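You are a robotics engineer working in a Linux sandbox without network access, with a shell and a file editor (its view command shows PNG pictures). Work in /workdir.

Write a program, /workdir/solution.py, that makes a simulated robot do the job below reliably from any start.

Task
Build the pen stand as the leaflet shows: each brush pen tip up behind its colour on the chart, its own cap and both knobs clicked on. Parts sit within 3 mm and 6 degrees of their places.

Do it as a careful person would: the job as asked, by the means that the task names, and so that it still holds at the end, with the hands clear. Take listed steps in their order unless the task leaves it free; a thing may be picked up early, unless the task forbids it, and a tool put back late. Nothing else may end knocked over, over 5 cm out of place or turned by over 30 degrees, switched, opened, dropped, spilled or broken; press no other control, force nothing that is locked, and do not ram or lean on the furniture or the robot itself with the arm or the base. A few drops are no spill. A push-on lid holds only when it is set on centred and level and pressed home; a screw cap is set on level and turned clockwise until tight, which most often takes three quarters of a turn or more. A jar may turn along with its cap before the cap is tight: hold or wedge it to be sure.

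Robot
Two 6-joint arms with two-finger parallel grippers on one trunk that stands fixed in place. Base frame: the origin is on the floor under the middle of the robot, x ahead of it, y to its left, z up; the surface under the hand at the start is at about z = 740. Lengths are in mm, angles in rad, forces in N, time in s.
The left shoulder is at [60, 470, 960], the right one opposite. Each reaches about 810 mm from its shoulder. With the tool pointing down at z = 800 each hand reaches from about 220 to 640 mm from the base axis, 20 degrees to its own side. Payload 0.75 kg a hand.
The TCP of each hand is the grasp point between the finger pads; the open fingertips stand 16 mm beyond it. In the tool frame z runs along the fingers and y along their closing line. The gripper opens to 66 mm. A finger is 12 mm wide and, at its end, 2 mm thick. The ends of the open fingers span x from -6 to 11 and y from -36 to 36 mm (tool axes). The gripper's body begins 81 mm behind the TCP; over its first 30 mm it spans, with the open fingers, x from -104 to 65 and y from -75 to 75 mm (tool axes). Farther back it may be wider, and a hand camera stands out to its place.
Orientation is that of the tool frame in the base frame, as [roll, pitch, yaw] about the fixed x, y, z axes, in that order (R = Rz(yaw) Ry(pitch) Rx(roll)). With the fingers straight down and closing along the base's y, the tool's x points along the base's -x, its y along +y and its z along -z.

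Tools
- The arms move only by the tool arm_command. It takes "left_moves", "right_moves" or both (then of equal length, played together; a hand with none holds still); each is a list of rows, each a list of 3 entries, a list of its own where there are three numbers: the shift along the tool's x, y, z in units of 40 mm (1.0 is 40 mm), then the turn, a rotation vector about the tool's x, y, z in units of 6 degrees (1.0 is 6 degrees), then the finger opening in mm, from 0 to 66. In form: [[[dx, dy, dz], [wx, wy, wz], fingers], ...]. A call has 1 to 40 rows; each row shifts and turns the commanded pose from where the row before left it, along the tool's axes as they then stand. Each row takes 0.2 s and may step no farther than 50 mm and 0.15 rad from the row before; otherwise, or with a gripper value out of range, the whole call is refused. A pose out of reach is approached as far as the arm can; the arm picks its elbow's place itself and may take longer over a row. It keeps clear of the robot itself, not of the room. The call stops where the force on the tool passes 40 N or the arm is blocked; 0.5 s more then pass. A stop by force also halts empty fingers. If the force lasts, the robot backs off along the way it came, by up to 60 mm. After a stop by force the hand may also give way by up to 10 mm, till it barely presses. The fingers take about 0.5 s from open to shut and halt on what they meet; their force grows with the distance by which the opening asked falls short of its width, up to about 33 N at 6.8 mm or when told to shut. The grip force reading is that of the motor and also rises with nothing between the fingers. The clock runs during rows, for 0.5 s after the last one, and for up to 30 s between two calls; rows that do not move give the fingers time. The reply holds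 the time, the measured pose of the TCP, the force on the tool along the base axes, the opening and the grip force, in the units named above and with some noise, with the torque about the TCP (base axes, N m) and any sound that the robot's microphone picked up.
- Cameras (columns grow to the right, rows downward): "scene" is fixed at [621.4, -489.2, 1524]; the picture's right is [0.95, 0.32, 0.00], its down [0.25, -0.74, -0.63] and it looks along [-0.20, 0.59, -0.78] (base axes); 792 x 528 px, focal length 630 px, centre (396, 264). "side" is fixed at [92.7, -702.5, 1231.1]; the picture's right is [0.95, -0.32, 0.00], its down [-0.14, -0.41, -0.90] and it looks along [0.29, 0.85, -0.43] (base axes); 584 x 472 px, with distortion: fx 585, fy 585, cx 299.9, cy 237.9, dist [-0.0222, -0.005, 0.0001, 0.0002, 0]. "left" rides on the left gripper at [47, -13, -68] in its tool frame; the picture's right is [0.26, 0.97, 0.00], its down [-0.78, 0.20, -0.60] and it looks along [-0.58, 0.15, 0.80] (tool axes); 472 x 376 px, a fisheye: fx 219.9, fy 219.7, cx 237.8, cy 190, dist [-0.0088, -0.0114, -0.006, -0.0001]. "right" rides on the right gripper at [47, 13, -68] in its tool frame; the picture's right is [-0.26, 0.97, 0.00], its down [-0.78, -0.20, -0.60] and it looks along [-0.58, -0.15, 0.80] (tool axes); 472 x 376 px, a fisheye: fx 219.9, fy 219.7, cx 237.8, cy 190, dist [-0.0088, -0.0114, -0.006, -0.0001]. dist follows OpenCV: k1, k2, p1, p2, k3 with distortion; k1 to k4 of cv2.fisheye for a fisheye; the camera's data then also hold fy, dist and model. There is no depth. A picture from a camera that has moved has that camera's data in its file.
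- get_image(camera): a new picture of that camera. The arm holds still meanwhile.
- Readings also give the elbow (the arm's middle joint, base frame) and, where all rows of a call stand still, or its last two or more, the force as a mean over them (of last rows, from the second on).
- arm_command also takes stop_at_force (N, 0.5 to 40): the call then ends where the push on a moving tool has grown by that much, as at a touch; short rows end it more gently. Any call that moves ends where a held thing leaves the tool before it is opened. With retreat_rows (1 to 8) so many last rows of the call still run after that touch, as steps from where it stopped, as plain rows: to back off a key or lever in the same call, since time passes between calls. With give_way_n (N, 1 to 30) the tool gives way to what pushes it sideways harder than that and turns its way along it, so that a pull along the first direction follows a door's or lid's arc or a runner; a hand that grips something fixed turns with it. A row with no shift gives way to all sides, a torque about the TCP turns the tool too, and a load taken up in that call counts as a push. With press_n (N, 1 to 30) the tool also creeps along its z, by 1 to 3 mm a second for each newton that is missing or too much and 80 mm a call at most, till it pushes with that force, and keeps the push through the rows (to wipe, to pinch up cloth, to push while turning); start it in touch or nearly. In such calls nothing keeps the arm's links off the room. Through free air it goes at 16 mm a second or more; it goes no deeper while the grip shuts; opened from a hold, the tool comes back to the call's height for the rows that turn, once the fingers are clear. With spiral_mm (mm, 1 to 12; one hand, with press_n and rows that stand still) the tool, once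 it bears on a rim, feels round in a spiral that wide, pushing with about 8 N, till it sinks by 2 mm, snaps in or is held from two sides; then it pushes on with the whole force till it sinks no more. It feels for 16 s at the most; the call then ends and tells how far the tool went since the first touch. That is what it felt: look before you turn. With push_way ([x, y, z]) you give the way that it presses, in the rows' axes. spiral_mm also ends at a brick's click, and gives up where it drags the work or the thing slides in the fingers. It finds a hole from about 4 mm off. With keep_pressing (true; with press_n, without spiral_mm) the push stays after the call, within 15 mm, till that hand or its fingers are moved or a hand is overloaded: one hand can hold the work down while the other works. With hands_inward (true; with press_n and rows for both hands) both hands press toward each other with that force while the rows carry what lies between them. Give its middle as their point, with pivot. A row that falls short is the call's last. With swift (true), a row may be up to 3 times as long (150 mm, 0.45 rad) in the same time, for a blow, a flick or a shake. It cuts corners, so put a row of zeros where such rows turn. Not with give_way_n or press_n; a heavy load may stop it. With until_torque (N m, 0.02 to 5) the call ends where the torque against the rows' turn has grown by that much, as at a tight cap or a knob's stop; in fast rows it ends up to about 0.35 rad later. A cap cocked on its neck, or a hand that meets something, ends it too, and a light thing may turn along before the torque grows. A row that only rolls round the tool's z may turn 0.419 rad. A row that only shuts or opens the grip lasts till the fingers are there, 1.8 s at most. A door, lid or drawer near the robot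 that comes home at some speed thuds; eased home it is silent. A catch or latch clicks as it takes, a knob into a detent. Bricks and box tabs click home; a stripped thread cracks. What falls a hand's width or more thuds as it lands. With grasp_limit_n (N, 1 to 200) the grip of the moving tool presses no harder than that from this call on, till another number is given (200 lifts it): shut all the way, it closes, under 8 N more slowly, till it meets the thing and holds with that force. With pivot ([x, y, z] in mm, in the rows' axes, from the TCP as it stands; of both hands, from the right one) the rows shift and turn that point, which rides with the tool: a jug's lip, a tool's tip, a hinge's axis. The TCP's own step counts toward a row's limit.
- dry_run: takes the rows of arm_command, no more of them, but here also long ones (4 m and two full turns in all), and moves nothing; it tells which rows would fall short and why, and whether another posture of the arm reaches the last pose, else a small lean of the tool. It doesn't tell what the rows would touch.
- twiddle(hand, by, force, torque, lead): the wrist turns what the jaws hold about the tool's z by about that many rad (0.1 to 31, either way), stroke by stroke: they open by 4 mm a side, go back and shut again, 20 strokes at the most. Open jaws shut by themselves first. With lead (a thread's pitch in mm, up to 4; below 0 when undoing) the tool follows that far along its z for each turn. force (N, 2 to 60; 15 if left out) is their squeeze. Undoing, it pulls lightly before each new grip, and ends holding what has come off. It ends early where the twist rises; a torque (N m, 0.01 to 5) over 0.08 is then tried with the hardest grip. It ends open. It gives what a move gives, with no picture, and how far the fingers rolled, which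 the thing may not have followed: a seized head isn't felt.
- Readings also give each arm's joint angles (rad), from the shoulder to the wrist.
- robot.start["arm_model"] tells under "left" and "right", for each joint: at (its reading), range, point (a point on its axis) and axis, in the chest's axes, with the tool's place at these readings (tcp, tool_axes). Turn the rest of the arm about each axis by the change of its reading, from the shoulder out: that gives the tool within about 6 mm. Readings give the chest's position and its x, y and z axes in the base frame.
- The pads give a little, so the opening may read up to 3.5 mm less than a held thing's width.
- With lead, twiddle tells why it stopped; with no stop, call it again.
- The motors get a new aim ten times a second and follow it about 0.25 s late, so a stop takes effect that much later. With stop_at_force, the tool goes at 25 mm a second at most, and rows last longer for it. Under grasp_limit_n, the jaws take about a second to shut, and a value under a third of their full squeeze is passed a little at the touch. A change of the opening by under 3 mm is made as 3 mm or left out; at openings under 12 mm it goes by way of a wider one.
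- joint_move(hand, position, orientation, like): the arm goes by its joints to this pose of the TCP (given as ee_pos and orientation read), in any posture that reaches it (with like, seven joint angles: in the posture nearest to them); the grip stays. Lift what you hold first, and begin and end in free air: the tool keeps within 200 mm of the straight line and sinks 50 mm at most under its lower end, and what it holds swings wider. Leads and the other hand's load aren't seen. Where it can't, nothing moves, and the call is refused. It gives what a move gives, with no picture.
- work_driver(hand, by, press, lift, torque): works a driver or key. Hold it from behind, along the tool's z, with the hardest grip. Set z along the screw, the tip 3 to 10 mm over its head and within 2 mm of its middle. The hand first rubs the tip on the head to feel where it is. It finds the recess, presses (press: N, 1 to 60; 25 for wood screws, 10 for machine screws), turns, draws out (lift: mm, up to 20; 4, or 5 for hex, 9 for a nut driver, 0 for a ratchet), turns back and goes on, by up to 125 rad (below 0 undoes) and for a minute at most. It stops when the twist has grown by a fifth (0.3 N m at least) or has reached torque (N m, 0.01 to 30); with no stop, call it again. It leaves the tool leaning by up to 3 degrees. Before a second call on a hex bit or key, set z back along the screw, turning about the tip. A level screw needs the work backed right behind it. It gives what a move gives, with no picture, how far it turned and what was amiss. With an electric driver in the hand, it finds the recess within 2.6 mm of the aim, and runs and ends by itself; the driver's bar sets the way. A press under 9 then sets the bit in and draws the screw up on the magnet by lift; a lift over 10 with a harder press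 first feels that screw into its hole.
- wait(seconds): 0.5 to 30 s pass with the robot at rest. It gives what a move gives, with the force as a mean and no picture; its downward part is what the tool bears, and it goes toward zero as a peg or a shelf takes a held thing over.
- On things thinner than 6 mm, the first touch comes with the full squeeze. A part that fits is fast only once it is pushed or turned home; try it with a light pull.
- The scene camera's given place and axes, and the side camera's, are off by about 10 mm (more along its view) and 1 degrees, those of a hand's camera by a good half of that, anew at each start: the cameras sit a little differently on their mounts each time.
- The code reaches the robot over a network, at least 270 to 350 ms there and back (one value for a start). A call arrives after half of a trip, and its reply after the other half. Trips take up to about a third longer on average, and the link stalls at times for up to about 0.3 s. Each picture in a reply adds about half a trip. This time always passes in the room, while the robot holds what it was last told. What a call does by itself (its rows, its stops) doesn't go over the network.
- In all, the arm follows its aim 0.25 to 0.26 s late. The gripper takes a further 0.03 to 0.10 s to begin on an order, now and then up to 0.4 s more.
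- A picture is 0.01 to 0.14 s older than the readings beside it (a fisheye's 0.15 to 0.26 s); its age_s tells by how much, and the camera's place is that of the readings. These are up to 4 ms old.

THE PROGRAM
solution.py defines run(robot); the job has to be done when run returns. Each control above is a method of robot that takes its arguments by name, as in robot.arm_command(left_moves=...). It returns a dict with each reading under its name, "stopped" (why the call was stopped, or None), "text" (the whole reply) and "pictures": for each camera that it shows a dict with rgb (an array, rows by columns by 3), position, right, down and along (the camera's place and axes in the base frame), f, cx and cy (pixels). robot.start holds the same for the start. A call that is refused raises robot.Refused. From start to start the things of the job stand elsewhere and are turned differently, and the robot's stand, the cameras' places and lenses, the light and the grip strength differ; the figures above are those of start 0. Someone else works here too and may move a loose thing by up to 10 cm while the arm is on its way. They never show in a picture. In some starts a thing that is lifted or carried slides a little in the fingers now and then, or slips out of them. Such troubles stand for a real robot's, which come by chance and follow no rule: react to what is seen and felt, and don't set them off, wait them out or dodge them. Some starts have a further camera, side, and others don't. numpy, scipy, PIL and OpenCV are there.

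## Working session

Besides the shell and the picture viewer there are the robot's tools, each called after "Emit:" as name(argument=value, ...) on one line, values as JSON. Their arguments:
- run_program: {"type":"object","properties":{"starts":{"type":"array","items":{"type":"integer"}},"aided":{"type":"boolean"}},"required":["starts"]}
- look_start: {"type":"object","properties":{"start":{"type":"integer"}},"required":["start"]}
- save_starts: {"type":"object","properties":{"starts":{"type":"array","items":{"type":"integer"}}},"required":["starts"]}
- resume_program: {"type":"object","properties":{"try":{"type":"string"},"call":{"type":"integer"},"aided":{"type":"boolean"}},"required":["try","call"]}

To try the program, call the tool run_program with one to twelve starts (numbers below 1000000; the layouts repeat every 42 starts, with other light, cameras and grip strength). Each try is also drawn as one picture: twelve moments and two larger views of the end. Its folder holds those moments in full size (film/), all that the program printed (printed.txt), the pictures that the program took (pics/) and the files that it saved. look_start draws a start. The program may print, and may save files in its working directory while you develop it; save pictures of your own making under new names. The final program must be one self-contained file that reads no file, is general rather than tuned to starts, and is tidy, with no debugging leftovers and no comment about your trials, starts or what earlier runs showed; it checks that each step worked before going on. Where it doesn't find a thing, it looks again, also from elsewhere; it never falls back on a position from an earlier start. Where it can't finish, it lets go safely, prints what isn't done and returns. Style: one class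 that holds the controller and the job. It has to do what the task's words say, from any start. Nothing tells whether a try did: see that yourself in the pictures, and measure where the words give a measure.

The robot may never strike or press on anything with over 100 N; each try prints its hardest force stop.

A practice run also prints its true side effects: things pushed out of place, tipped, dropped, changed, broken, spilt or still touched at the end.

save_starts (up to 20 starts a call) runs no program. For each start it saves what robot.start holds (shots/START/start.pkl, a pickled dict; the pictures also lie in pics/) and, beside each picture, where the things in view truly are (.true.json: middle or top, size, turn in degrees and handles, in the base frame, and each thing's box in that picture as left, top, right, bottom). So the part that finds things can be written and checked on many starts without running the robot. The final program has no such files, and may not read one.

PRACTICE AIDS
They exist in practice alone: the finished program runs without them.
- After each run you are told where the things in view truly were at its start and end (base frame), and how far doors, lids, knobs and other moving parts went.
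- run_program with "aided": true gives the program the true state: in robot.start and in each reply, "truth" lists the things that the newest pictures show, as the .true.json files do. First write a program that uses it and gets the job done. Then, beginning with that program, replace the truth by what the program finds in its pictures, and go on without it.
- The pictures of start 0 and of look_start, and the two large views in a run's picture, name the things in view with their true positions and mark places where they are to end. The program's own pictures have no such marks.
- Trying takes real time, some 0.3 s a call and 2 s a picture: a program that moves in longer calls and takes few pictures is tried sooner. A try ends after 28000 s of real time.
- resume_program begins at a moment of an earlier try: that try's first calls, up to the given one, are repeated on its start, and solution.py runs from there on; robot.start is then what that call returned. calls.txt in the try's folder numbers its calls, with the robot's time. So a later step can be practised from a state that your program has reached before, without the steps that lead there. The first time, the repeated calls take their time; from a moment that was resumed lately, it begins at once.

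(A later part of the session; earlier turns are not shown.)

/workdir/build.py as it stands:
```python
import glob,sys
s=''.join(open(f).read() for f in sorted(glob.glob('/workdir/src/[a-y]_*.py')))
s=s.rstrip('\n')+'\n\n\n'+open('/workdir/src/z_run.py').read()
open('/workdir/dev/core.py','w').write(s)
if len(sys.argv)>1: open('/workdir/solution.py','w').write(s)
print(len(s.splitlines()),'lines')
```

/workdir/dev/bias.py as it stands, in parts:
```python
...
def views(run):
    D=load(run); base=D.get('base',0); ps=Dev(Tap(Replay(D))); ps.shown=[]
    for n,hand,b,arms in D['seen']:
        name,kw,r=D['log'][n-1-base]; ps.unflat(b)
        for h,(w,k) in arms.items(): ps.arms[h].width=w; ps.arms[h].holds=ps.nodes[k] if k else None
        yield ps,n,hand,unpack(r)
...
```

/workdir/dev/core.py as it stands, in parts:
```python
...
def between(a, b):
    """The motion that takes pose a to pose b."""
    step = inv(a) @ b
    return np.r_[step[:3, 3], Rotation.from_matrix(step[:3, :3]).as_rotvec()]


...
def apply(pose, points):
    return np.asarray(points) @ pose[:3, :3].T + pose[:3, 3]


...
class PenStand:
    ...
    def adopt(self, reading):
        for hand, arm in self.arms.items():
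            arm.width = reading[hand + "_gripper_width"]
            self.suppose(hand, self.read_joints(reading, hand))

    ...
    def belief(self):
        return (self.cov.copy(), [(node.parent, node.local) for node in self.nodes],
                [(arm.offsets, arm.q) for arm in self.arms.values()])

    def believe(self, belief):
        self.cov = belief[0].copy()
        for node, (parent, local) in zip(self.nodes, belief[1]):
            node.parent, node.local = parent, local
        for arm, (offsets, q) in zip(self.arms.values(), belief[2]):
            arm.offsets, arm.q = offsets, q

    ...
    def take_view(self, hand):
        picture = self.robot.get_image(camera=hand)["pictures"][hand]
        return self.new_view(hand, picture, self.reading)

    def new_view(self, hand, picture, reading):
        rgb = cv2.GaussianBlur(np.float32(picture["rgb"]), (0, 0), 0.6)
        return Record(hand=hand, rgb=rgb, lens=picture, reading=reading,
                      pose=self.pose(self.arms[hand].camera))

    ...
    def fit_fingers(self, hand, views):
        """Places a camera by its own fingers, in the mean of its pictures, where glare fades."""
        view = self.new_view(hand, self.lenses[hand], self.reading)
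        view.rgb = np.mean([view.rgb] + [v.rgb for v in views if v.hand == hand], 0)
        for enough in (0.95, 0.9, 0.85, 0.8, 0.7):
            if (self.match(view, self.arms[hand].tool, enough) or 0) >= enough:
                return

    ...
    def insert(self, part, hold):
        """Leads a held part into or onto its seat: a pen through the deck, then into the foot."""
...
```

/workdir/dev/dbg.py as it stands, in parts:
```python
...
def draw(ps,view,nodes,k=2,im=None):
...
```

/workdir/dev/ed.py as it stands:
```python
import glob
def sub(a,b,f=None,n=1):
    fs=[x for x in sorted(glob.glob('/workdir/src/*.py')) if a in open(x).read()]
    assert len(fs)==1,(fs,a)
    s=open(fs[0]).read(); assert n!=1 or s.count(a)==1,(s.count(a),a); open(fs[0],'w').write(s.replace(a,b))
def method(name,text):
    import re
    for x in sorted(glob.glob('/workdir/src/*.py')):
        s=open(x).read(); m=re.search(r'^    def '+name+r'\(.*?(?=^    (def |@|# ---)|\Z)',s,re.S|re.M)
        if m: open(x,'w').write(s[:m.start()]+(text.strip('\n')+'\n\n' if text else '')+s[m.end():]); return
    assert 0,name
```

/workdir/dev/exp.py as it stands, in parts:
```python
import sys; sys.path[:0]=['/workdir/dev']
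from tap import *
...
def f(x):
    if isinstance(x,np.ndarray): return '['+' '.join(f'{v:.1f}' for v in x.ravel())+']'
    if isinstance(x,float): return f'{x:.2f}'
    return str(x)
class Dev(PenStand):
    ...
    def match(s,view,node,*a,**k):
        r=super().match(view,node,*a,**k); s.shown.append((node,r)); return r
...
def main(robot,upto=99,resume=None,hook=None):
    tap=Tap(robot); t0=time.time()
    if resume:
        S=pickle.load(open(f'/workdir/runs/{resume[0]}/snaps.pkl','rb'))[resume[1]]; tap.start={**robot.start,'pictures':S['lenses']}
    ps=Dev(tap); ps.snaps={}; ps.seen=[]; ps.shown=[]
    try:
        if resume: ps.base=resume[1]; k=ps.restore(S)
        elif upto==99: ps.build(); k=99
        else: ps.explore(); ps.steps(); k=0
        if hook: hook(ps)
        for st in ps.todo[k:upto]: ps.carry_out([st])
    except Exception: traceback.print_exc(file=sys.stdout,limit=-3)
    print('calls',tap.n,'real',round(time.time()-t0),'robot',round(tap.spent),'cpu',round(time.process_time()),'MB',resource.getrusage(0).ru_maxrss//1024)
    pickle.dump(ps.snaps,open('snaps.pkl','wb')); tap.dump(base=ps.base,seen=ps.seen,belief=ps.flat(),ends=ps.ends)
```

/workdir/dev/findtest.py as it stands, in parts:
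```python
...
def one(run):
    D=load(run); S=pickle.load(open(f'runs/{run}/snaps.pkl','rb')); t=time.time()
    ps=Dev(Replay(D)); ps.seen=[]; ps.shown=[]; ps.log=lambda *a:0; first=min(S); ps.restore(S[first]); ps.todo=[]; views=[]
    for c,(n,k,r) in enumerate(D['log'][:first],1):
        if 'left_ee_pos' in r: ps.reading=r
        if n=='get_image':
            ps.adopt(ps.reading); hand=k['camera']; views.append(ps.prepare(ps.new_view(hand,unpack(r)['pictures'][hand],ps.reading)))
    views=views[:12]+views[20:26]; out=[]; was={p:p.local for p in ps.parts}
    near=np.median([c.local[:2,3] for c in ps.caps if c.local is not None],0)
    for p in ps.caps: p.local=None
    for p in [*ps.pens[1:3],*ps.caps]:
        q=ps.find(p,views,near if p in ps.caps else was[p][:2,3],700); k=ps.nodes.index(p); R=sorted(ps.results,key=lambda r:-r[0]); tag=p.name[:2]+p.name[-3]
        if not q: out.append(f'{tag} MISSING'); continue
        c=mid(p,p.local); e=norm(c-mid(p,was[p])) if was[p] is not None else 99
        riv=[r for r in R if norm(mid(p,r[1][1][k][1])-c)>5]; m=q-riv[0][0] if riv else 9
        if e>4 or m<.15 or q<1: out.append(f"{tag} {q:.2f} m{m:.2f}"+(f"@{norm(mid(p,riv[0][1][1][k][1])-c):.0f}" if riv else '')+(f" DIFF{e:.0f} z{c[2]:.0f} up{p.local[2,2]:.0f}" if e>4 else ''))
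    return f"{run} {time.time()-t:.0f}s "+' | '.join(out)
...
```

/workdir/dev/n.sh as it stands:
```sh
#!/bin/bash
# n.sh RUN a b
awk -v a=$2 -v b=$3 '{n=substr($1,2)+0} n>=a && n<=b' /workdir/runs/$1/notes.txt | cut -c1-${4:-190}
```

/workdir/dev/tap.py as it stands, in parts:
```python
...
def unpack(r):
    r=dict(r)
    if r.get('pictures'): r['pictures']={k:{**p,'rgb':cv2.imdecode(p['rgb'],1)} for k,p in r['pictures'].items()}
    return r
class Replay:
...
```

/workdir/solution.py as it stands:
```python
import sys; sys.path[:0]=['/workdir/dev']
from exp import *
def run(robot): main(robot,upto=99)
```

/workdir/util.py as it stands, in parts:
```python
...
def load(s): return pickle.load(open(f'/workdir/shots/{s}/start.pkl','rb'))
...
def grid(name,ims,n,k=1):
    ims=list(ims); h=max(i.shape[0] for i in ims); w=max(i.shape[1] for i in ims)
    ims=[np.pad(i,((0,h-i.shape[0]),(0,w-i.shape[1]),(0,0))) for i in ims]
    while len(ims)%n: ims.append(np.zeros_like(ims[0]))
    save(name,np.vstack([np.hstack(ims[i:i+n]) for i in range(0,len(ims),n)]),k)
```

```bash
cd /workdir; cat > /tmp/fing.py <<'E'
import sys; sys.path[:0]=['/workdir/dev']
from exp import *
import util
ims=[]
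for run in sys.argv[1:]:
    D=load(run); ps=Dev(Replay(D)); ps.seen=[]; ps.shown=[]; ps.log=lambda *a:0; views=[]
    for c,(n,k,r) in enumerate(D['log'],1):
        if 'left_ee_pos' in r: ps.reading=r
        if n=='get_image':
            ps.adopt(ps.reading); hand=k['camera']; views.append(ps.new_view(hand,unpack(r)['pictures'][hand],ps.reading))
            if len(views)==12: break
    S=pickle.load(open(f'runs/{run}/snaps.pkl','rb')); out=''
    for h in HANDS:
        cam=ps.arms[h].camera; c0=cam.local.copy(); ps.shown=[]; ps.fit_fingers(h,views); i=ps.nodes.index(cam)
        e=lambda T:(lambda d:f(np.r_[d[:3],np.degrees(d[3:])]))(between(c0,T))
        out+=f" {h[0]} {[round(float(s or 0),2) for _,s in ps.shown]} {e(cam.local)} first{e(S[min(S)]['nodes'][i][1])} last{e(S[max(S)]['nodes'][i][1])}\n"
        if len(sys.argv)==2:
            v=ps.new_view(h,ps.lenses[h],ps.reading); v.rgb=np.mean([v.rgb]+[x.rgb for x in views if x.hand==h],0); ims.append(draw(ps,v,[ps.arms[h].tool]))
    print(run+'\n'+out,end='')
if ims: util.grid('a',ims,2)
E
python3 /tmp/fing.py 038_start21
```

```text
038_start21
 l [0.99] [-7.1 -1.0 -2.6 -0.4 1.1 -0.5] first[-7.3 -1.5 -1.4 -0.3 1.2 -0.5] last[-7.5 -1.4 -1.4 -0.3 1.2 -0.5]
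 r [0.93, 0.93] [-5.0 1.0 -0.7 -0.2 2.0 -0.8] first[-4.1 2.5 -3.4 0.1 1.5 -0.9] last[-2.6 2.8 -5.4 0.0 1.4 -0.7]
```

View /workdir/v/a.png

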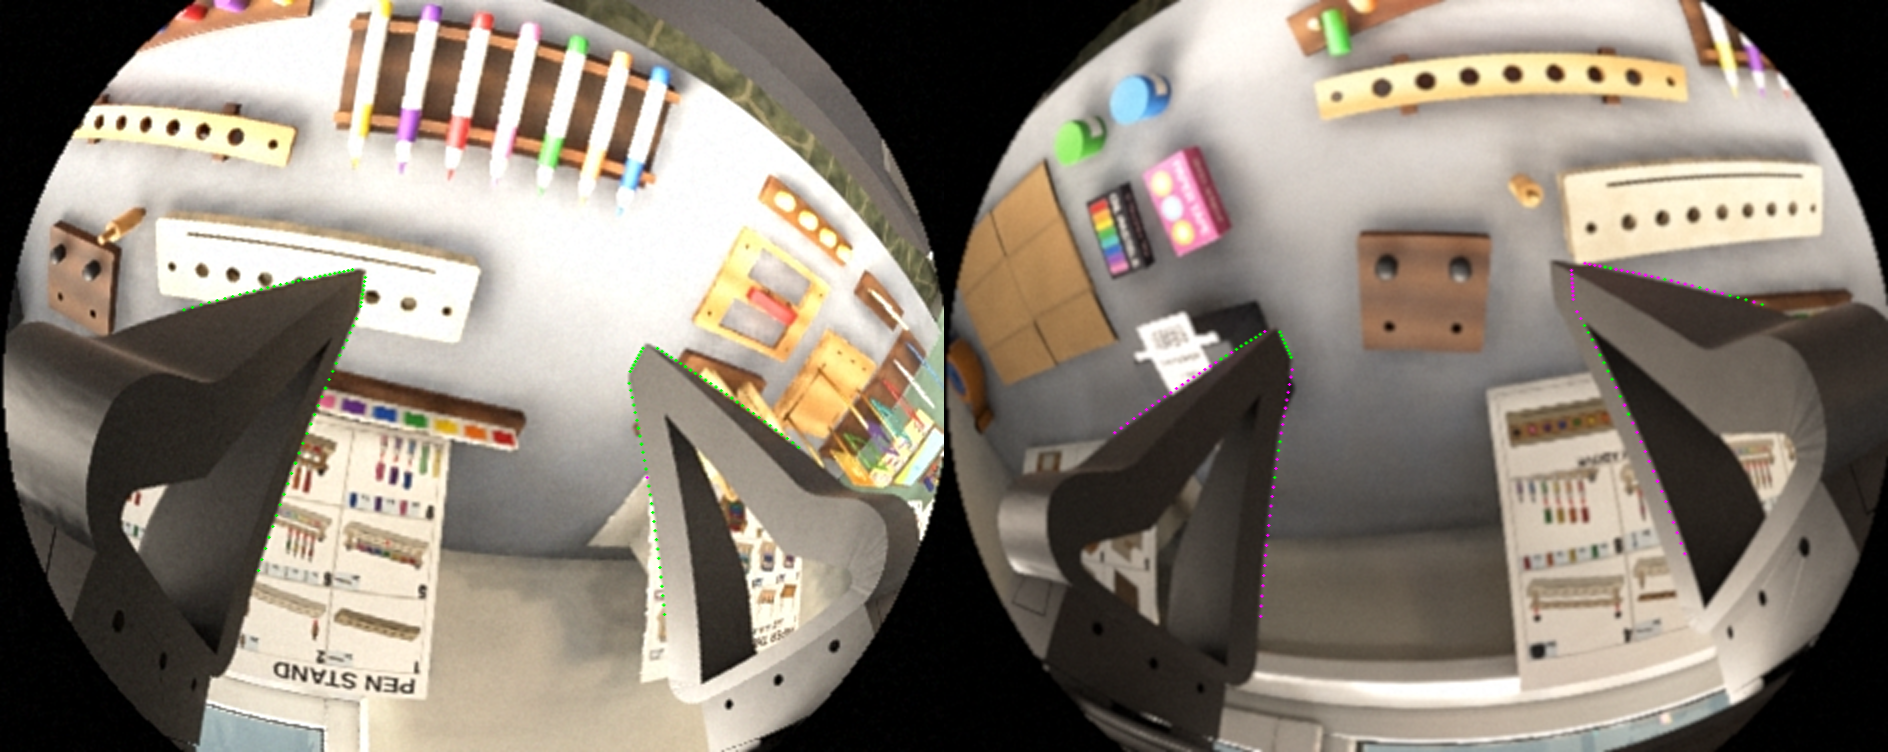

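```bash
cd /workdir; sed -n 40,138p src/c_pictures.py; cat > /tmp/fing2.py <<'E'
import sys; sys.path[:0]=['/workdir/dev']
from exp import *
import util
def setup(run):
    D=load(run); ps=Dev(Replay(D)); ps.seen=[]; ps.shown=[]; ps.log=lambda *a:0; views=[]
    for c,(n,k,r) in enumerate(D['log'],1):
        if 'left_ee_pos' in r: ps.reading=r
        if n=='get_image':
            ps.adopt(ps.reading); hand=k['camera']; views.append(ps.new_view(hand,unpack(r)['pictures'][hand],ps.reading))
            if len(views)==12: break
    return ps,views
if __name__=='__main__':
    ps,views=setup(sys.argv[1]); h=sys.argv[2]; cam=ps.arms[h].camera; c0=cam.local.copy(); b=ps.belief()
    V=[ps.new_view(h,ps.lenses[h],ps.reading)]+[v for v in views if v.hand==h]; A=np.array([v.rgb for v in V]); ims=[]
    for tag,rgb in [(k,v.rgb) for k,v in enumerate(V)]+[('mean',A.mean(0)),('max',A.max(0)),('min',A.min(0)),('std',A.std(0)*3)]:
        v=ps.new_view(h,ps.lenses[h],ps.reading); v.rgb=rgb; s=ps.match(v,ps.arms[h].tool,.5); d=between(c0,cam.local); print(tag,round(s,2),f(np.r_[d[:3],np.degrees(d[3:])])); ps.believe(b)
        if isinstance(tag,str): ims.append(np.uint8(np.clip(rgb,0,255)))
    util.grid('a',ims,4)
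E
python3 /tmp/fing2.py 038_start21 right
```

```text
def edge_offsets(view, pixels, normals, materials, reach):
    """How far out each edge truly lies, and how strong it is there."""
    steps = np.arange(-reach - 1, reach + 1.1, 0.5)
    across = pixels[:, None] + normals[:, None] * steps[:, None]
    along = (normals[:, ::-1] * (1, -1))[:, None]
    colours = sum(sample(view.rgb, across + d * along, cv2.INTER_CUBIC) for d in (-0.8, 0, 0.8))
    change = (colours[:, :-2] - colours[:, 2:]) / 3
    drop = np.einsum("nsc,nc->ns", change, [TINT[material] for material in materials])
    either = ~np.isin(materials, BY_TINT_ALONE)
    drop[either] = np.maximum(drop, 0.3 * norm(change, axis=2))[either]
    before, here, after = drop[:, :-2], drop[:, 1:-1], drop[:, 2:]
    steps = steps[2:-2]
    peaks = here * ((here >= before) & (here >= after))
    best = np.arange(len(pixels)), np.argmax(peaks * np.exp(-(steps / reach) ** 2), 1)
    bend = np.minimum(before[best] - 2 * here[best] + after[best], -1e-6)
    between_steps = np.clip((before[best] - after[best]) / (2 * bend), -1, 1)
    return steps[best[1]] + 0.5 * between_steps, peaks[best]


@lru_cache(maxsize=18)
def slope_map(view, material, blur):
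    """The way in which a material's tint drops at each pixel, about 1 long at an edge."""
    level = cv2.GaussianBlur(view.rgb @ np.float32(TINT[material]), (0, 0), blur)
    slope = -np.dstack([cv2.Sobel(level, -1, 1, 0), cv2.Sobel(level, -1, 0, 1)]) / 8
    return slope / (norm(slope, axis=2, keepdims=True) + 12 / blur)


RANDOM = np.random.default_rng(0)


def rough_fit(view, edges, pose, cov):
    """The likely motion that lays the edges on the picture, by ever narrower random search."""
    pixels, normals, slopes = imaged(view, edges, pose)
    root = np.linalg.cholesky(cov)
    _, sizes, ways = np.linalg.svd((slopes @ root).reshape(-1, 6), full_matrices=False)
    sizes /= np.sqrt(len(pixels))
    if sizes[0] < 1.2:
        return np.zeros(6)
    root = root @ ways.T
    chosen = np.linspace(0, len(pixels) - 1, min(len(pixels), 110)).astype(int)
    count = int(np.clip(150 * np.prod(np.maximum(sizes / 1.5, 1)), 400, 15000))
    guesses = 1.3 * RANDOM.standard_normal((count, 6))
    for blur, scatter in ((2.5, 2.5), (2.5, 1.5), (1.2, 0.8), (1.2, 0.0)):
        steps = guesses @ root.T
        turns = Rotation.from_rotvec(steps[:, 3:]).as_matrix()
        moved = edges.points[chosen] @ turns.transpose(0, 2, 1) + steps[:, None, :3]
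        at = project(view, np.float32(apply(pose, moved)))
        score = -0.006 * (guesses ** 2).sum(1)
        for material in set(edges.materials[chosen]):
            mine = edges.materials[chosen] == material
            found, shade = ((sample(slope_map(view, tint, blur), at[:, mine])
                             * normals[chosen[mine]]).sum(2) for tint in (material, "dark"))
            if material not in BY_TINT_ALONE:
                found = np.maximum(found, 0.6 * abs(shade))
            score += found.sum(1) / len(chosen)
        best = guesses[np.argsort(-score)[:12]]
        noise = np.minimum(0.5, scatter / sizes) * RANDOM.standard_normal((40, 12, 6))
        guesses = np.r_[best, (best + noise).reshape(-1, 6)]
    return root @ best[0]


# Besides its motion, the fit of a thing allows for flaws of the picture, in pixels:
# a slip either way, bloom and, as sheen eats into its colours, the size of a round part.
FLAWS = np.diag(1 / np.array([0.15, 0.15, 0.35, 0.3]) ** 2)
EDGE_NOISE = 0.5


def design_matrix(edges, pixels, normals, slopes):
    """How the edges' offsets follow the motion and the flaws."""
    spokes = pixels - pixels.mean(0)
    growth = edges.round * (normals * spokes).sum(1) / norm(spokes, axis=1).mean()
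    return np.c_[np.einsum("ni,nij->nj", normals, slopes), normals, np.ones(len(normals)), growth]


def information(design, weights):
    """What edges of these weights tell about the motion alone."""
    data = design.T @ (design * weights[:, None]) / EDGE_NOISE ** 2
    return data[:6, :6] - data[:6, 6:] @ inv(data[6:, 6:] + FLAWS) @ data[6:, :6]


def fine_fit(view, edges, pose, cov, step, trust=1.0):
    """Refines a motion. Also gives its information matrix and the share of edges found."""
    prior = block_diag(inv(cov), FLAWS) * EDGE_NOISE ** 2 / trust
    for reach in (4, 3, 2, 2):
        pixels, normals, slopes = imaged(view, edges, pose @ motion(step))
        offsets, strength = edge_offsets(view, pixels, normals, edges.materials, reach)
        design, change = design_matrix(edges, pixels, normals, slopes), np.zeros(10)
        for scale in (reach / 2, reach / 3, reach / 4):
            weights = (np.clip((strength - 3) / 10, 0, 1)
                       / (1 + ((offsets - design @ change) / scale) ** 2))
            change = np.linalg.solve(design.T @ (design * weights[:, None]) + prior,
                                     design.T @ (weights * offsets) - prior[:, :6] @ step)
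        step = step + change[:6]
    change[6:] = np.clip(change[6:], -0.8, 0.8)
    found = (strength > 4) & (abs(offsets - design @ change) < 0.9)
    sides = sample(view.rgb, pixels[:, None] + normals[:, None] * np.array([[-2], [2]]))
    burnt = ~found & (sides[..., :2].min((1, 2)) > 235)
    share = np.average(found, weights=edges.worth * (1 - 0.9 * burnt))
0 0.79 [-4.6 0.8 -0.3 -0.1 1.6 -0.9]
1 0.84 [-1.8 2.0 -1.7 -0.1 0.4 0.2]
2 0.93 [-5.1 1.0 -0.6 -0.1 2.0 -0.9]
3 0.91 [-5.2 0.9 -0.7 -0.2 2.1 -0.8]
4 0.86 [-5.0 0.9 -0.6 -0.2 2.0 -0.8]
5 0.81 [-4.4 0.7 -0.1 -0.1 1.5 -0.9]
6 0.95 [0.0 1.8 -7.0 -0.3 0.4 0.0]
mean 0.93 [-5.0 0.9 -0.7 -0.2 2.0 -0.8]
max 0.93 [-5.1 1.0 -0.7 -0.1 2.0 -0.8]
min 0.73 [-1.3 1.7 -0.2 0.4 -0.2 -0.2]
std 0.99 [0.6 1.6 -7.5 -0.6 0.2 0.2]
```

View /workdir/v/a.png

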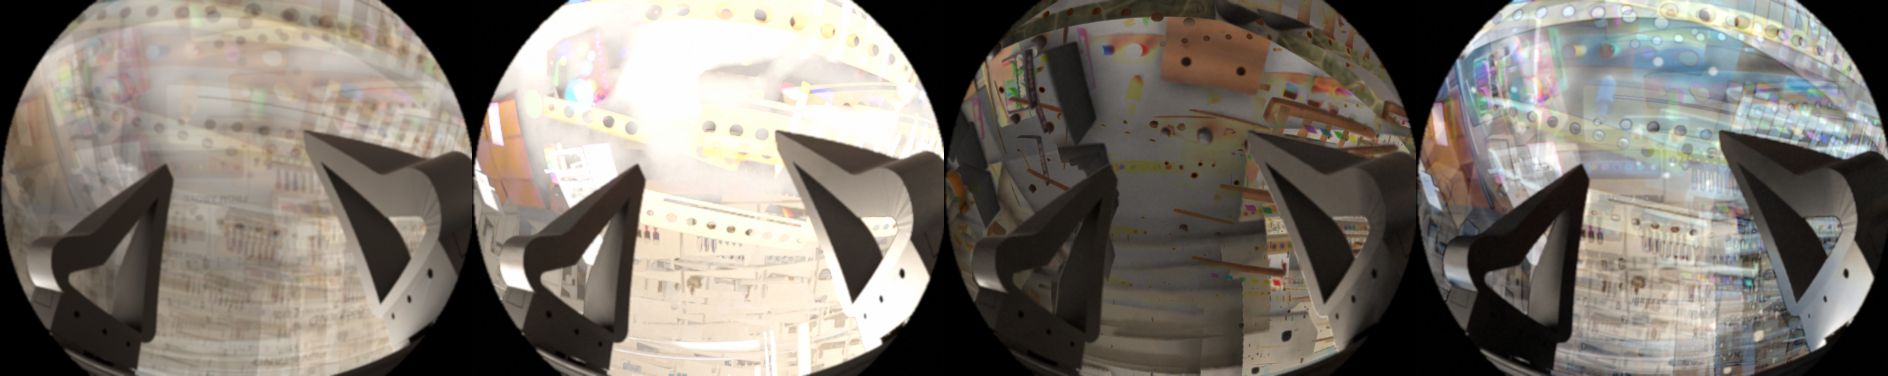

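```bash
cd /workdir; cat > /tmp/fing3.py <<'E'
import sys; sys.path[:0]=['/tmp','/workdir/dev']
from fing2 import *
from multiprocessing import Pool
def one(run):
    try: ps,views=setup(run); S=pickle.load(open(f'runs/{run}/snaps.pkl','rb'))
    except Exception: return ''
    if len(views)<12 or load(run).get('base'): return ''
    out=''
    for h in HANDS:
        cam=ps.arms[h].camera; c0=cam.local.copy(); b=ps.belief(); R=[]
        V=[ps.new_view(h,ps.lenses[h],ps.reading)]+[v for v in views if v.hand==h]; A=np.array([v.rgb for v in V])
        for rgb in (A.mean(0),A.std(0)*3,A.mean(0)/2+1.5*A.std(0)):
            v=ps.new_view(h,ps.lenses[h],ps.reading); v.rgb=rgb; s=ps.match(v,ps.arms[h].tool,.5); R.append((s,inv(cam.local))); ps.believe(b)
        tip=lambda T:apply(T,(0,0,10)); last=inv(S[max(S)]['nodes'][ps.nodes.index(cam)][1])
        out+=f" | {h[0]} "+' '.join(f"{s:.2f}/{norm(tip(T)-tip(last)):.1f}" for s,T in R)
    return run+out+'\n'
if __name__=='__main__':
    with Pool(2) as P:
        for s in P.imap(one,sys.argv[1:]): print(s,end='',flush=True)
E
time python3 /tmp/fing3.py $(ls runs | grep '^03[0-48]') | sed 's/_start/_/'
```

```text
030_0 | l 1.00/1.1 0.99/1.0 1.00/1.0 | r 1.00/0.4 0.99/0.3 1.00/0.4
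030_17 | l 1.00/0.9 0.98/0.9 0.99/0.8 | r 1.00/0.4 0.99/0.2 0.99/0.2
030_19 | l 1.00/1.2 1.00/0.9 1.00/1.0 | r 1.00/0.4 1.00/0.8 1.00/0.7
030_24 | l 1.00/1.4 0.98/1.5 0.98/1.4 | r 1.00/0.9 0.97/1.1 0.99/0.9
030_28 | l 1.00/0.9 0.99/0.7 1.00/0.8 | r 1.00/0.8 1.00/0.7 1.00/0.7
030_35 | l 1.00/1.2 0.99/1.2 1.00/1.2 | r 1.00/0.1 0.99/0.2 1.00/0.1
030_39 | l 1.00/0.9 0.98/0.4 1.00/0.7 | r 1.00/0.4 1.00/0.5 1.00/0.1
030_4 | l 1.00/1.6 1.00/1.5 1.00/1.5 | r 1.00/1.1 0.93/0.7 0.99/0.8
031_0 | l 1.00/1.0 1.00/0.9 0.99/0.9 | r 1.00/0.4 0.99/0.3 1.00/0.3
031_17 | l 1.00/0.8 0.98/0.8 0.99/0.8 | r 0.99/0.2 1.00/0.0 1.00/0.1
031_19 | l 1.00/1.1 0.98/0.8 1.00/0.9 | r 1.00/0.1 1.00/0.5 1.00/0.4
031_24 | l 1.00/1.6 0.97/1.7 0.98/1.6 | r 1.00/0.7 0.98/0.8 1.00/0.8
031_28 | l 1.00/0.8 0.99/0.7 1.00/0.8 | r 1.00/0.6 1.00/0.6 1.00/0.6
031_35 | l 1.00/1.2 0.99/1.2 1.00/1.2 | r 1.00/0.2 0.99/0.1 1.00/0.1
031_39 | l 1.00/0.9 0.98/0.5 1.00/0.7 | r 1.00/0.2 1.00/0.7 1.00/0.2
031_4 | l 1.00/1.4 1.00/1.3 1.00/1.3 | r 1.00/1.0 0.94/0.7 0.98/0.8
032_0 | l 1.00/1.1 0.99/0.9 1.00/0.9 | r 1.00/0.3 0.99/0.3 1.00/0.3
032_17 | l 1.00/0.9 0.98/1.0 0.99/0.9 | r 1.00/0.3 0.98/0.1 0.98/0.1
032_19 | l 1.00/1.2 1.00/0.9 1.00/1.0 | r 1.00/0.3 1.00/0.7 1.00/0.6
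032_24 | l 1.00/1.6 0.98/1.6 1.00/1.5 | r 1.00/0.9 0.96/1.0 0.99/0.9
032_28 | l 1.00/0.9 0.99/0.7 1.00/0.8 | r 1.00/0.6 1.00/0.6 1.00/0.6
032_35 | l 1.00/0.9 1.00/1.0 1.00/1.0 | r 1.00/0.1 0.99/0.2 1.00/0.1
032_39 | l 1.00/1.0 0.99/0.6 1.00/0.8 | r 1.00/0.5 1.00/0.4 1.00/0.1
032_4 | l 1.00/1.5 0.99/1.4 1.00/1.5 | r 1.00/1.0 0.94/0.7 0.99/0.8
033_1 | l 1.00/1.3 1.00/1.4 1.00/1.4 | r 1.00/0.5 0.99/0.6 1.00/0.5
033_13 | l 1.00/0.7 1.00/0.9 1.00/0.9 | r 1.00/0.5 1.00/0.6 1.00/0.5
033_19 | l 1.00/1.2 1.00/0.9 1.00/1.0 | r 1.00/0.1 1.00/0.4 1.00/0.3
033_2 | l 1.00/1.0 0.99/1.0 1.00/1.0 | r 1.00/0.4 0.98/0.6 1.00/0.5
033_3 | l 1.00/1.2 1.00/0.9 1.00/1.0 | r 1.00/0.4 0.99/0.4 1.00/0.4
033_4 | l 1.00/1.3 1.00/1.2 1.00/1.2 | r 1.00/0.7 0.95/0.5 0.98/0.5
033_7 | l 1.00/1.2 1.00/1.2 1.00/1.2 | r 1.00/1.1 1.00/1.0 1.00/1.1
033_9 | l 1.00/0.9 0.99/1.2 1.00/1.1 | r 1.00/0.7 0.95/0.6 1.00/0.7
034_10 | l 1.00/0.8 0.99/0.8 1.00/0.8 | r 1.00/0.9 1.00/0.9 1.00/0.9
034_12 | l 1.00/1.0 1.00/0.9 1.00/1.0 | r 1.00/0.1 1.00/0.2 1.00/0.1
034_16 | l 1.00/1.0 0.97/0.9 0.97/0.8 | r 0.92/4.3 0.98/0.6 0.99/0.8
034_19 | l 1.00/0.8 0.98/0.6 1.00/0.6 | r 1.00/0.2 1.00/0.5 1.00/0.4
034_23 | l 1.00/0.9 1.00/1.0 1.00/1.0 | r 1.00/0.4 0.98/0.4 1.00/0.4
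034_30 | l 1.00/1.3 0.99/1.5 1.00/1.4 | r 1.00/0.7 0.98/0.8 0.99/0.7
034_8 | l 1.00/1.0 1.00/1.0 1.00/1.0 | r 0.98/1.0 0.99/1.1 1.00/1.0
034_9 | l 1.00/1.2 0.99/1.5 1.00/1.3 | r 1.00/0.5 0.95/0.4 1.00/0.5
038_18 | l 1.00/1.0 0.95/1.0 1.00/1.0 | r 1.00/0.4 1.00/0.6 1.00/0.5
038_20 | l 1.00/1.6 0.98/1.7 1.00/1.7 | r 1.00/1.1 0.98/1.4 1.00/1.3
038_21 | l 0.99/1.3 1.00/1.2 1.00/1.2 | r 0.93/5.2 0.99/2.4 0.98/2.3
038_22 | l 1.00/0.6 1.00/0.4 1.00/0.5 | r 1.00/0.3 1.00/0.1 1.00/0.2
038_25 | l 1.00/1.1 1.00/1.3 1.00/1.1 | r 1.00/0.3 0.98/0.3 1.00/0.2
038_26 | l 1.00/1.1 1.00/1.0 1.00/1.0 | r 1.00/0.9 1.00/0.9 1.00/1.0
038_29 | l 1.00/0.8 0.99/0.9 0.99/0.9 | r 1.00/0.2 1.00/0.3 1.00/0.3
038_54 | l 1.00/1.1 0.99/0.9 1.00/1.0 | r 1.00/0.3 1.00/0.1 1.00/0.2
real	0m33.576s
user	0m59.989s
sys	0m5.724s
```

```bash
cd /workdir; python3 - <<'E'
import sys; sys.path.insert(0,'dev')
from ed import *
method('fit_fingers','''
    def fit_fingers(self, hand, views):
        """Places a camera by its own fingers, which are dark and steady in all its pictures."""
        pictures = [self.lenses[hand]["rgb"]] + [view.lens["rgb"] for view in views if view.hand == hand]
        level, change = np.mean(pictures, 0), 3 * np.std(pictures, 0)
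        for enough, mix in product((0.96, 0.92, 0.85, 0.7), (0.5, 1, 0)):
            blend = {**self.lenses[hand], "rgb": mix * change + (1 - mix) * level}
            view = self.new_view(hand, blend, self.reading)
            if (self.match(view, self.arms[hand].tool, enough) or 0) >= enough:
                return
''')
E
python3 build.py; python3 /tmp/fing.py 038_start21 034_start16 038_start20; dev/n.sh 038_start20 515 530 170 | grep -v " down"; dev/n.sh 038_start20 612 645 170 | grep -v " down" | head -16; dev/n.sh 038_start22 155 185 170 | head -12; cat dev/handover.txt | head -70
```

```text
2139 lines
038_start21
 l [1.0] [-7.1 -1.0 -2.5 -0.4 1.1 -0.5] first[-7.3 -1.5 -1.4 -0.3 1.2 -0.5] last[-7.5 -1.4 -1.4 -0.3 1.2 -0.5]
 r [0.98] [0.3 1.7 -7.5 -0.5 0.3 0.2] first[-4.1 2.5 -3.4 0.1 1.5 -0.9] last[-2.6 2.8 -5.4 0.0 1.4 -0.7]
034_start16
 l [0.97] [9.8 2.3 -5.6 -0.6 -0.2 -0.6] first[10.6 2.2 -4.6 -0.3 -0.6 -0.6] last[10.5 2.2 -4.9 -0.3 -0.6 -0.6]
 r [0.99] [9.2 -0.4 -9.4 0.6 0.0 0.3] first[9.3 -0.6 -8.8 0.6 -0.1 0.3] last[9.5 -0.8 -8.7 0.6 -0.0 0.4]
038_start20
 l [1.0] [-5.2 1.8 -0.3 -0.8 0.5 0.2] first[-5.0 1.4 1.0 -0.6 0.4 0.2] last[-5.1 1.3 1.1 -0.6 0.3 0.2]
 r [1.0] [4.6 -4.9 0.8 -0.5 0.2 0.2] first[4.2 -5.2 1.7 -0.4 0.4 0.2] last[4.5 -5.4 1.9 -0.4 0.4 0.2]
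[520]  seated r purple pen 0.89 0.47 False true [578, -98, 818] t0 est [583.1 -99.3 818.8]
[520] === done purple pen 980
[520] plan pink pen take  right grip 90.00 [-11.0 0.0 77.5] lean 44.98 q [48.0 67.0 45.0 48.0 45.0 14.0] gape 6 cost 5.18
[525]  look r pink pen 0.83 0.85 true [412, 109, 759] t90 est [417.5 109.8 757.2]
[525] off 22 [-0.9 0.2 1.0 0.6 0.1 0.0]
[527] off 0 [-4.4 4.4 -4.3 -0.5 -0.5 0.3]
[527] TROUBLE the right hand does not get to the pink pen
[528] plan pink pen take  right grip 105.00 [-10.0 -0.0 50.7] lean 32.81 q [57.0 59.0 56.0 12.0 33.0 -134.0] gape 6 cost 3.15
[614]  seated r pink pen 0.93 0.35 False true [578, -130, 818] t0 est [583.2 -127.0 817.9]
[614] === done pink pen 1180
[614] plan red cap take  right grip 56.00 [-6.9 0.0 37.7] lean 56.62 q [65.0 38.0 113.0 -81.0 56.0 145.0] gape 16 cost 1.96
[619]  look r red cap 0.83 0.85 true [386, -171, 768] t0 est [388.5 -171.6 767.6]
[620] off 22 [-0.9 0.4 0.0 -0.2 1.2 -0.0]
[622] off 0 [-12.3 2.6 -11.0 -0.8 1.6 1.0]
[622] TROUBLE the right hand does not get to the red cap
[623] plan red cap take  left grip 27.00 [-2.3 0.0 34.0] lean 40.39 q [64.0 67.0 40.0 -7.0 33.0 -10.0] gape 16 cost 2.84
[628]  look l red cap 1.00 0.99 true [386, -171, 768] t0 est [388.4 -170.3 767.7]
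[629] off 22 [2.6 -0.8 0.7 -0.8 -2.1 0.2]
[633] off 0 [-1.9 0.0 -8.8 -1.5 -4.5 -0.0]
[633] TROUBLE the left hand does not get to the red cap
[634] plan red cap take  right grip 56.00 [-3.6 0.0 35.4] lean 53.09 q [28.0 61.0 59.0 33.0 103.0 -140.0] gape 16 cost 2.25
[641]  look r red cap 1.00 0.96 true [386, -171, 768] t0 est [388.4 -171.4 767.8]
[641] off 22 [2.9 0.8 3.9 -0.8 0.3 1.0]
[644] off 0 [0.7 0.6 0.4 -0.1 -0.1 0.5]
[155]  track r f0.92 d0.89 [0.82, 0.82, 0.73, 0.67] [1.1 -0.1 0.3 -0.1 -0.2 -0.0] doubt 0.83 w 17.70 true [313, 28, 761] t0 est [312.9 27.4 760.3]
[156]   down [0.9 -0.1 4.2 -0.1 -0.6 0.2] F [0.2 -0.2 1.0]
[157]   down [0.9 0.1 1.3 0.1 -0.2 0.2] F [-3.5 -5.4 2.2]
[158]   down [1.2 0.6 -0.4 0.2 -0.2 -0.1] F [-3.1 -5.3 1.8]
[159]   down [1.6 1.2 -0.4 0.3 -0.3 -0.2] F [-4.1 -7.5 3.5]
[162] plan knob take  left grip 0.00 [2.5 0.0 19.0] lean 0.01 q [60.0 47.0 76.0 -0.0 57.0 0.0] gape 16 cost 0.84
[165]  look l knob 0.43 true [382, 74, 749] t0 est [313.3 28.1 748.9]
[165] TROUBLE the knob is not where it should be
[171]  find knob 3 1.25 true [382, 74, 749] t0 est [381.4 72.4 749.1] up 1.00
[171] plan knob take  left grip 0.00 [2.5 0.0 19.0] lean 0.32 q [51.0 47.0 75.0 -0.0 58.0 36.0] gape 16 cost 0.91
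[175]  look l knob 1.00 1.00 true [382, 74, 749] t0 est [381.2 72.5 749.0]
[175] off 22 [1.8 1.6 2.2 -0.4 0.6 0.1]
    def handover(self, part, start, goal, scene, hands):
        """The best two legs that pass a part from hand to hand in the air, or None."""
        best, least = None, np.inf
        for giver, heading, slope in product(hands, (60, 90, 120), (0, 35)):
            pose = (shift(330, 40 * SIDE[giver], 970) @ turn("z", radians(heading * SIDE[giver]))
                    @ turn("y", radians(90 - slope)) @ shift(z=-68))
            aloft = self.station(part.shape, pose, aloft=True)
            pairs = product(self.legs(start, aloft, part.shape, scene, [giver], 1.5),
                            self.legs(aloft, goal, part.shape, scene, [OTHER[giver]], 1.5))
            for first, second in sorted(pairs, key=lambda pair: pair[0].cost + pair[1].cost):
                if first.cost + second.cost < least:
                    giving = gather([(gripper(first.put.grip.width + 16), first.put.tool)])
                    taking = gather([(gripper(second.take.grip.width + 16), np.eye(4))])
                    gap = min(clearance(taking, self.backed_off(second.take, way), giving)
                              for way in (0, 40))
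                    cost = first.cost + second.cost + np.exp((25 - gap) / 6)
                    if gap > 15 and cost < least:
                        best, least = [first, second], cost
        return best
```

```bash
cd /workdir; ls; wc -l src/*; cat solution.py; ls runs 2>/dev/null | tail -20
```

```text
__pycache__
build.py
dev
pics
runs
shots
solution.py
src
start0
util.py
v
   203 src/a_geometry.py
   338 src/b_shapes.py
   230 src/c_pictures.py
   246 src/d_filter.py
   224 src/e_motion.py
   135 src/f_find.py
   149 src/g_plan.py
   320 src/h_work.py
   291 src/i_job.py
     2 src/z_run.py
  2138 total
import sys; sys.path[:0]=['/workdir/dev']
from exp import *
def run(robot): main(robot,upto=99)
033_start9
034_start10
034_start12
034_start16
034_start19
034_start23
034_start30
034_start8
034_start9
035_start12
036_start12
037_start12
038_start18
038_start20
038_start21
038_start22
038_start25
038_start26
038_start29
038_start54
```

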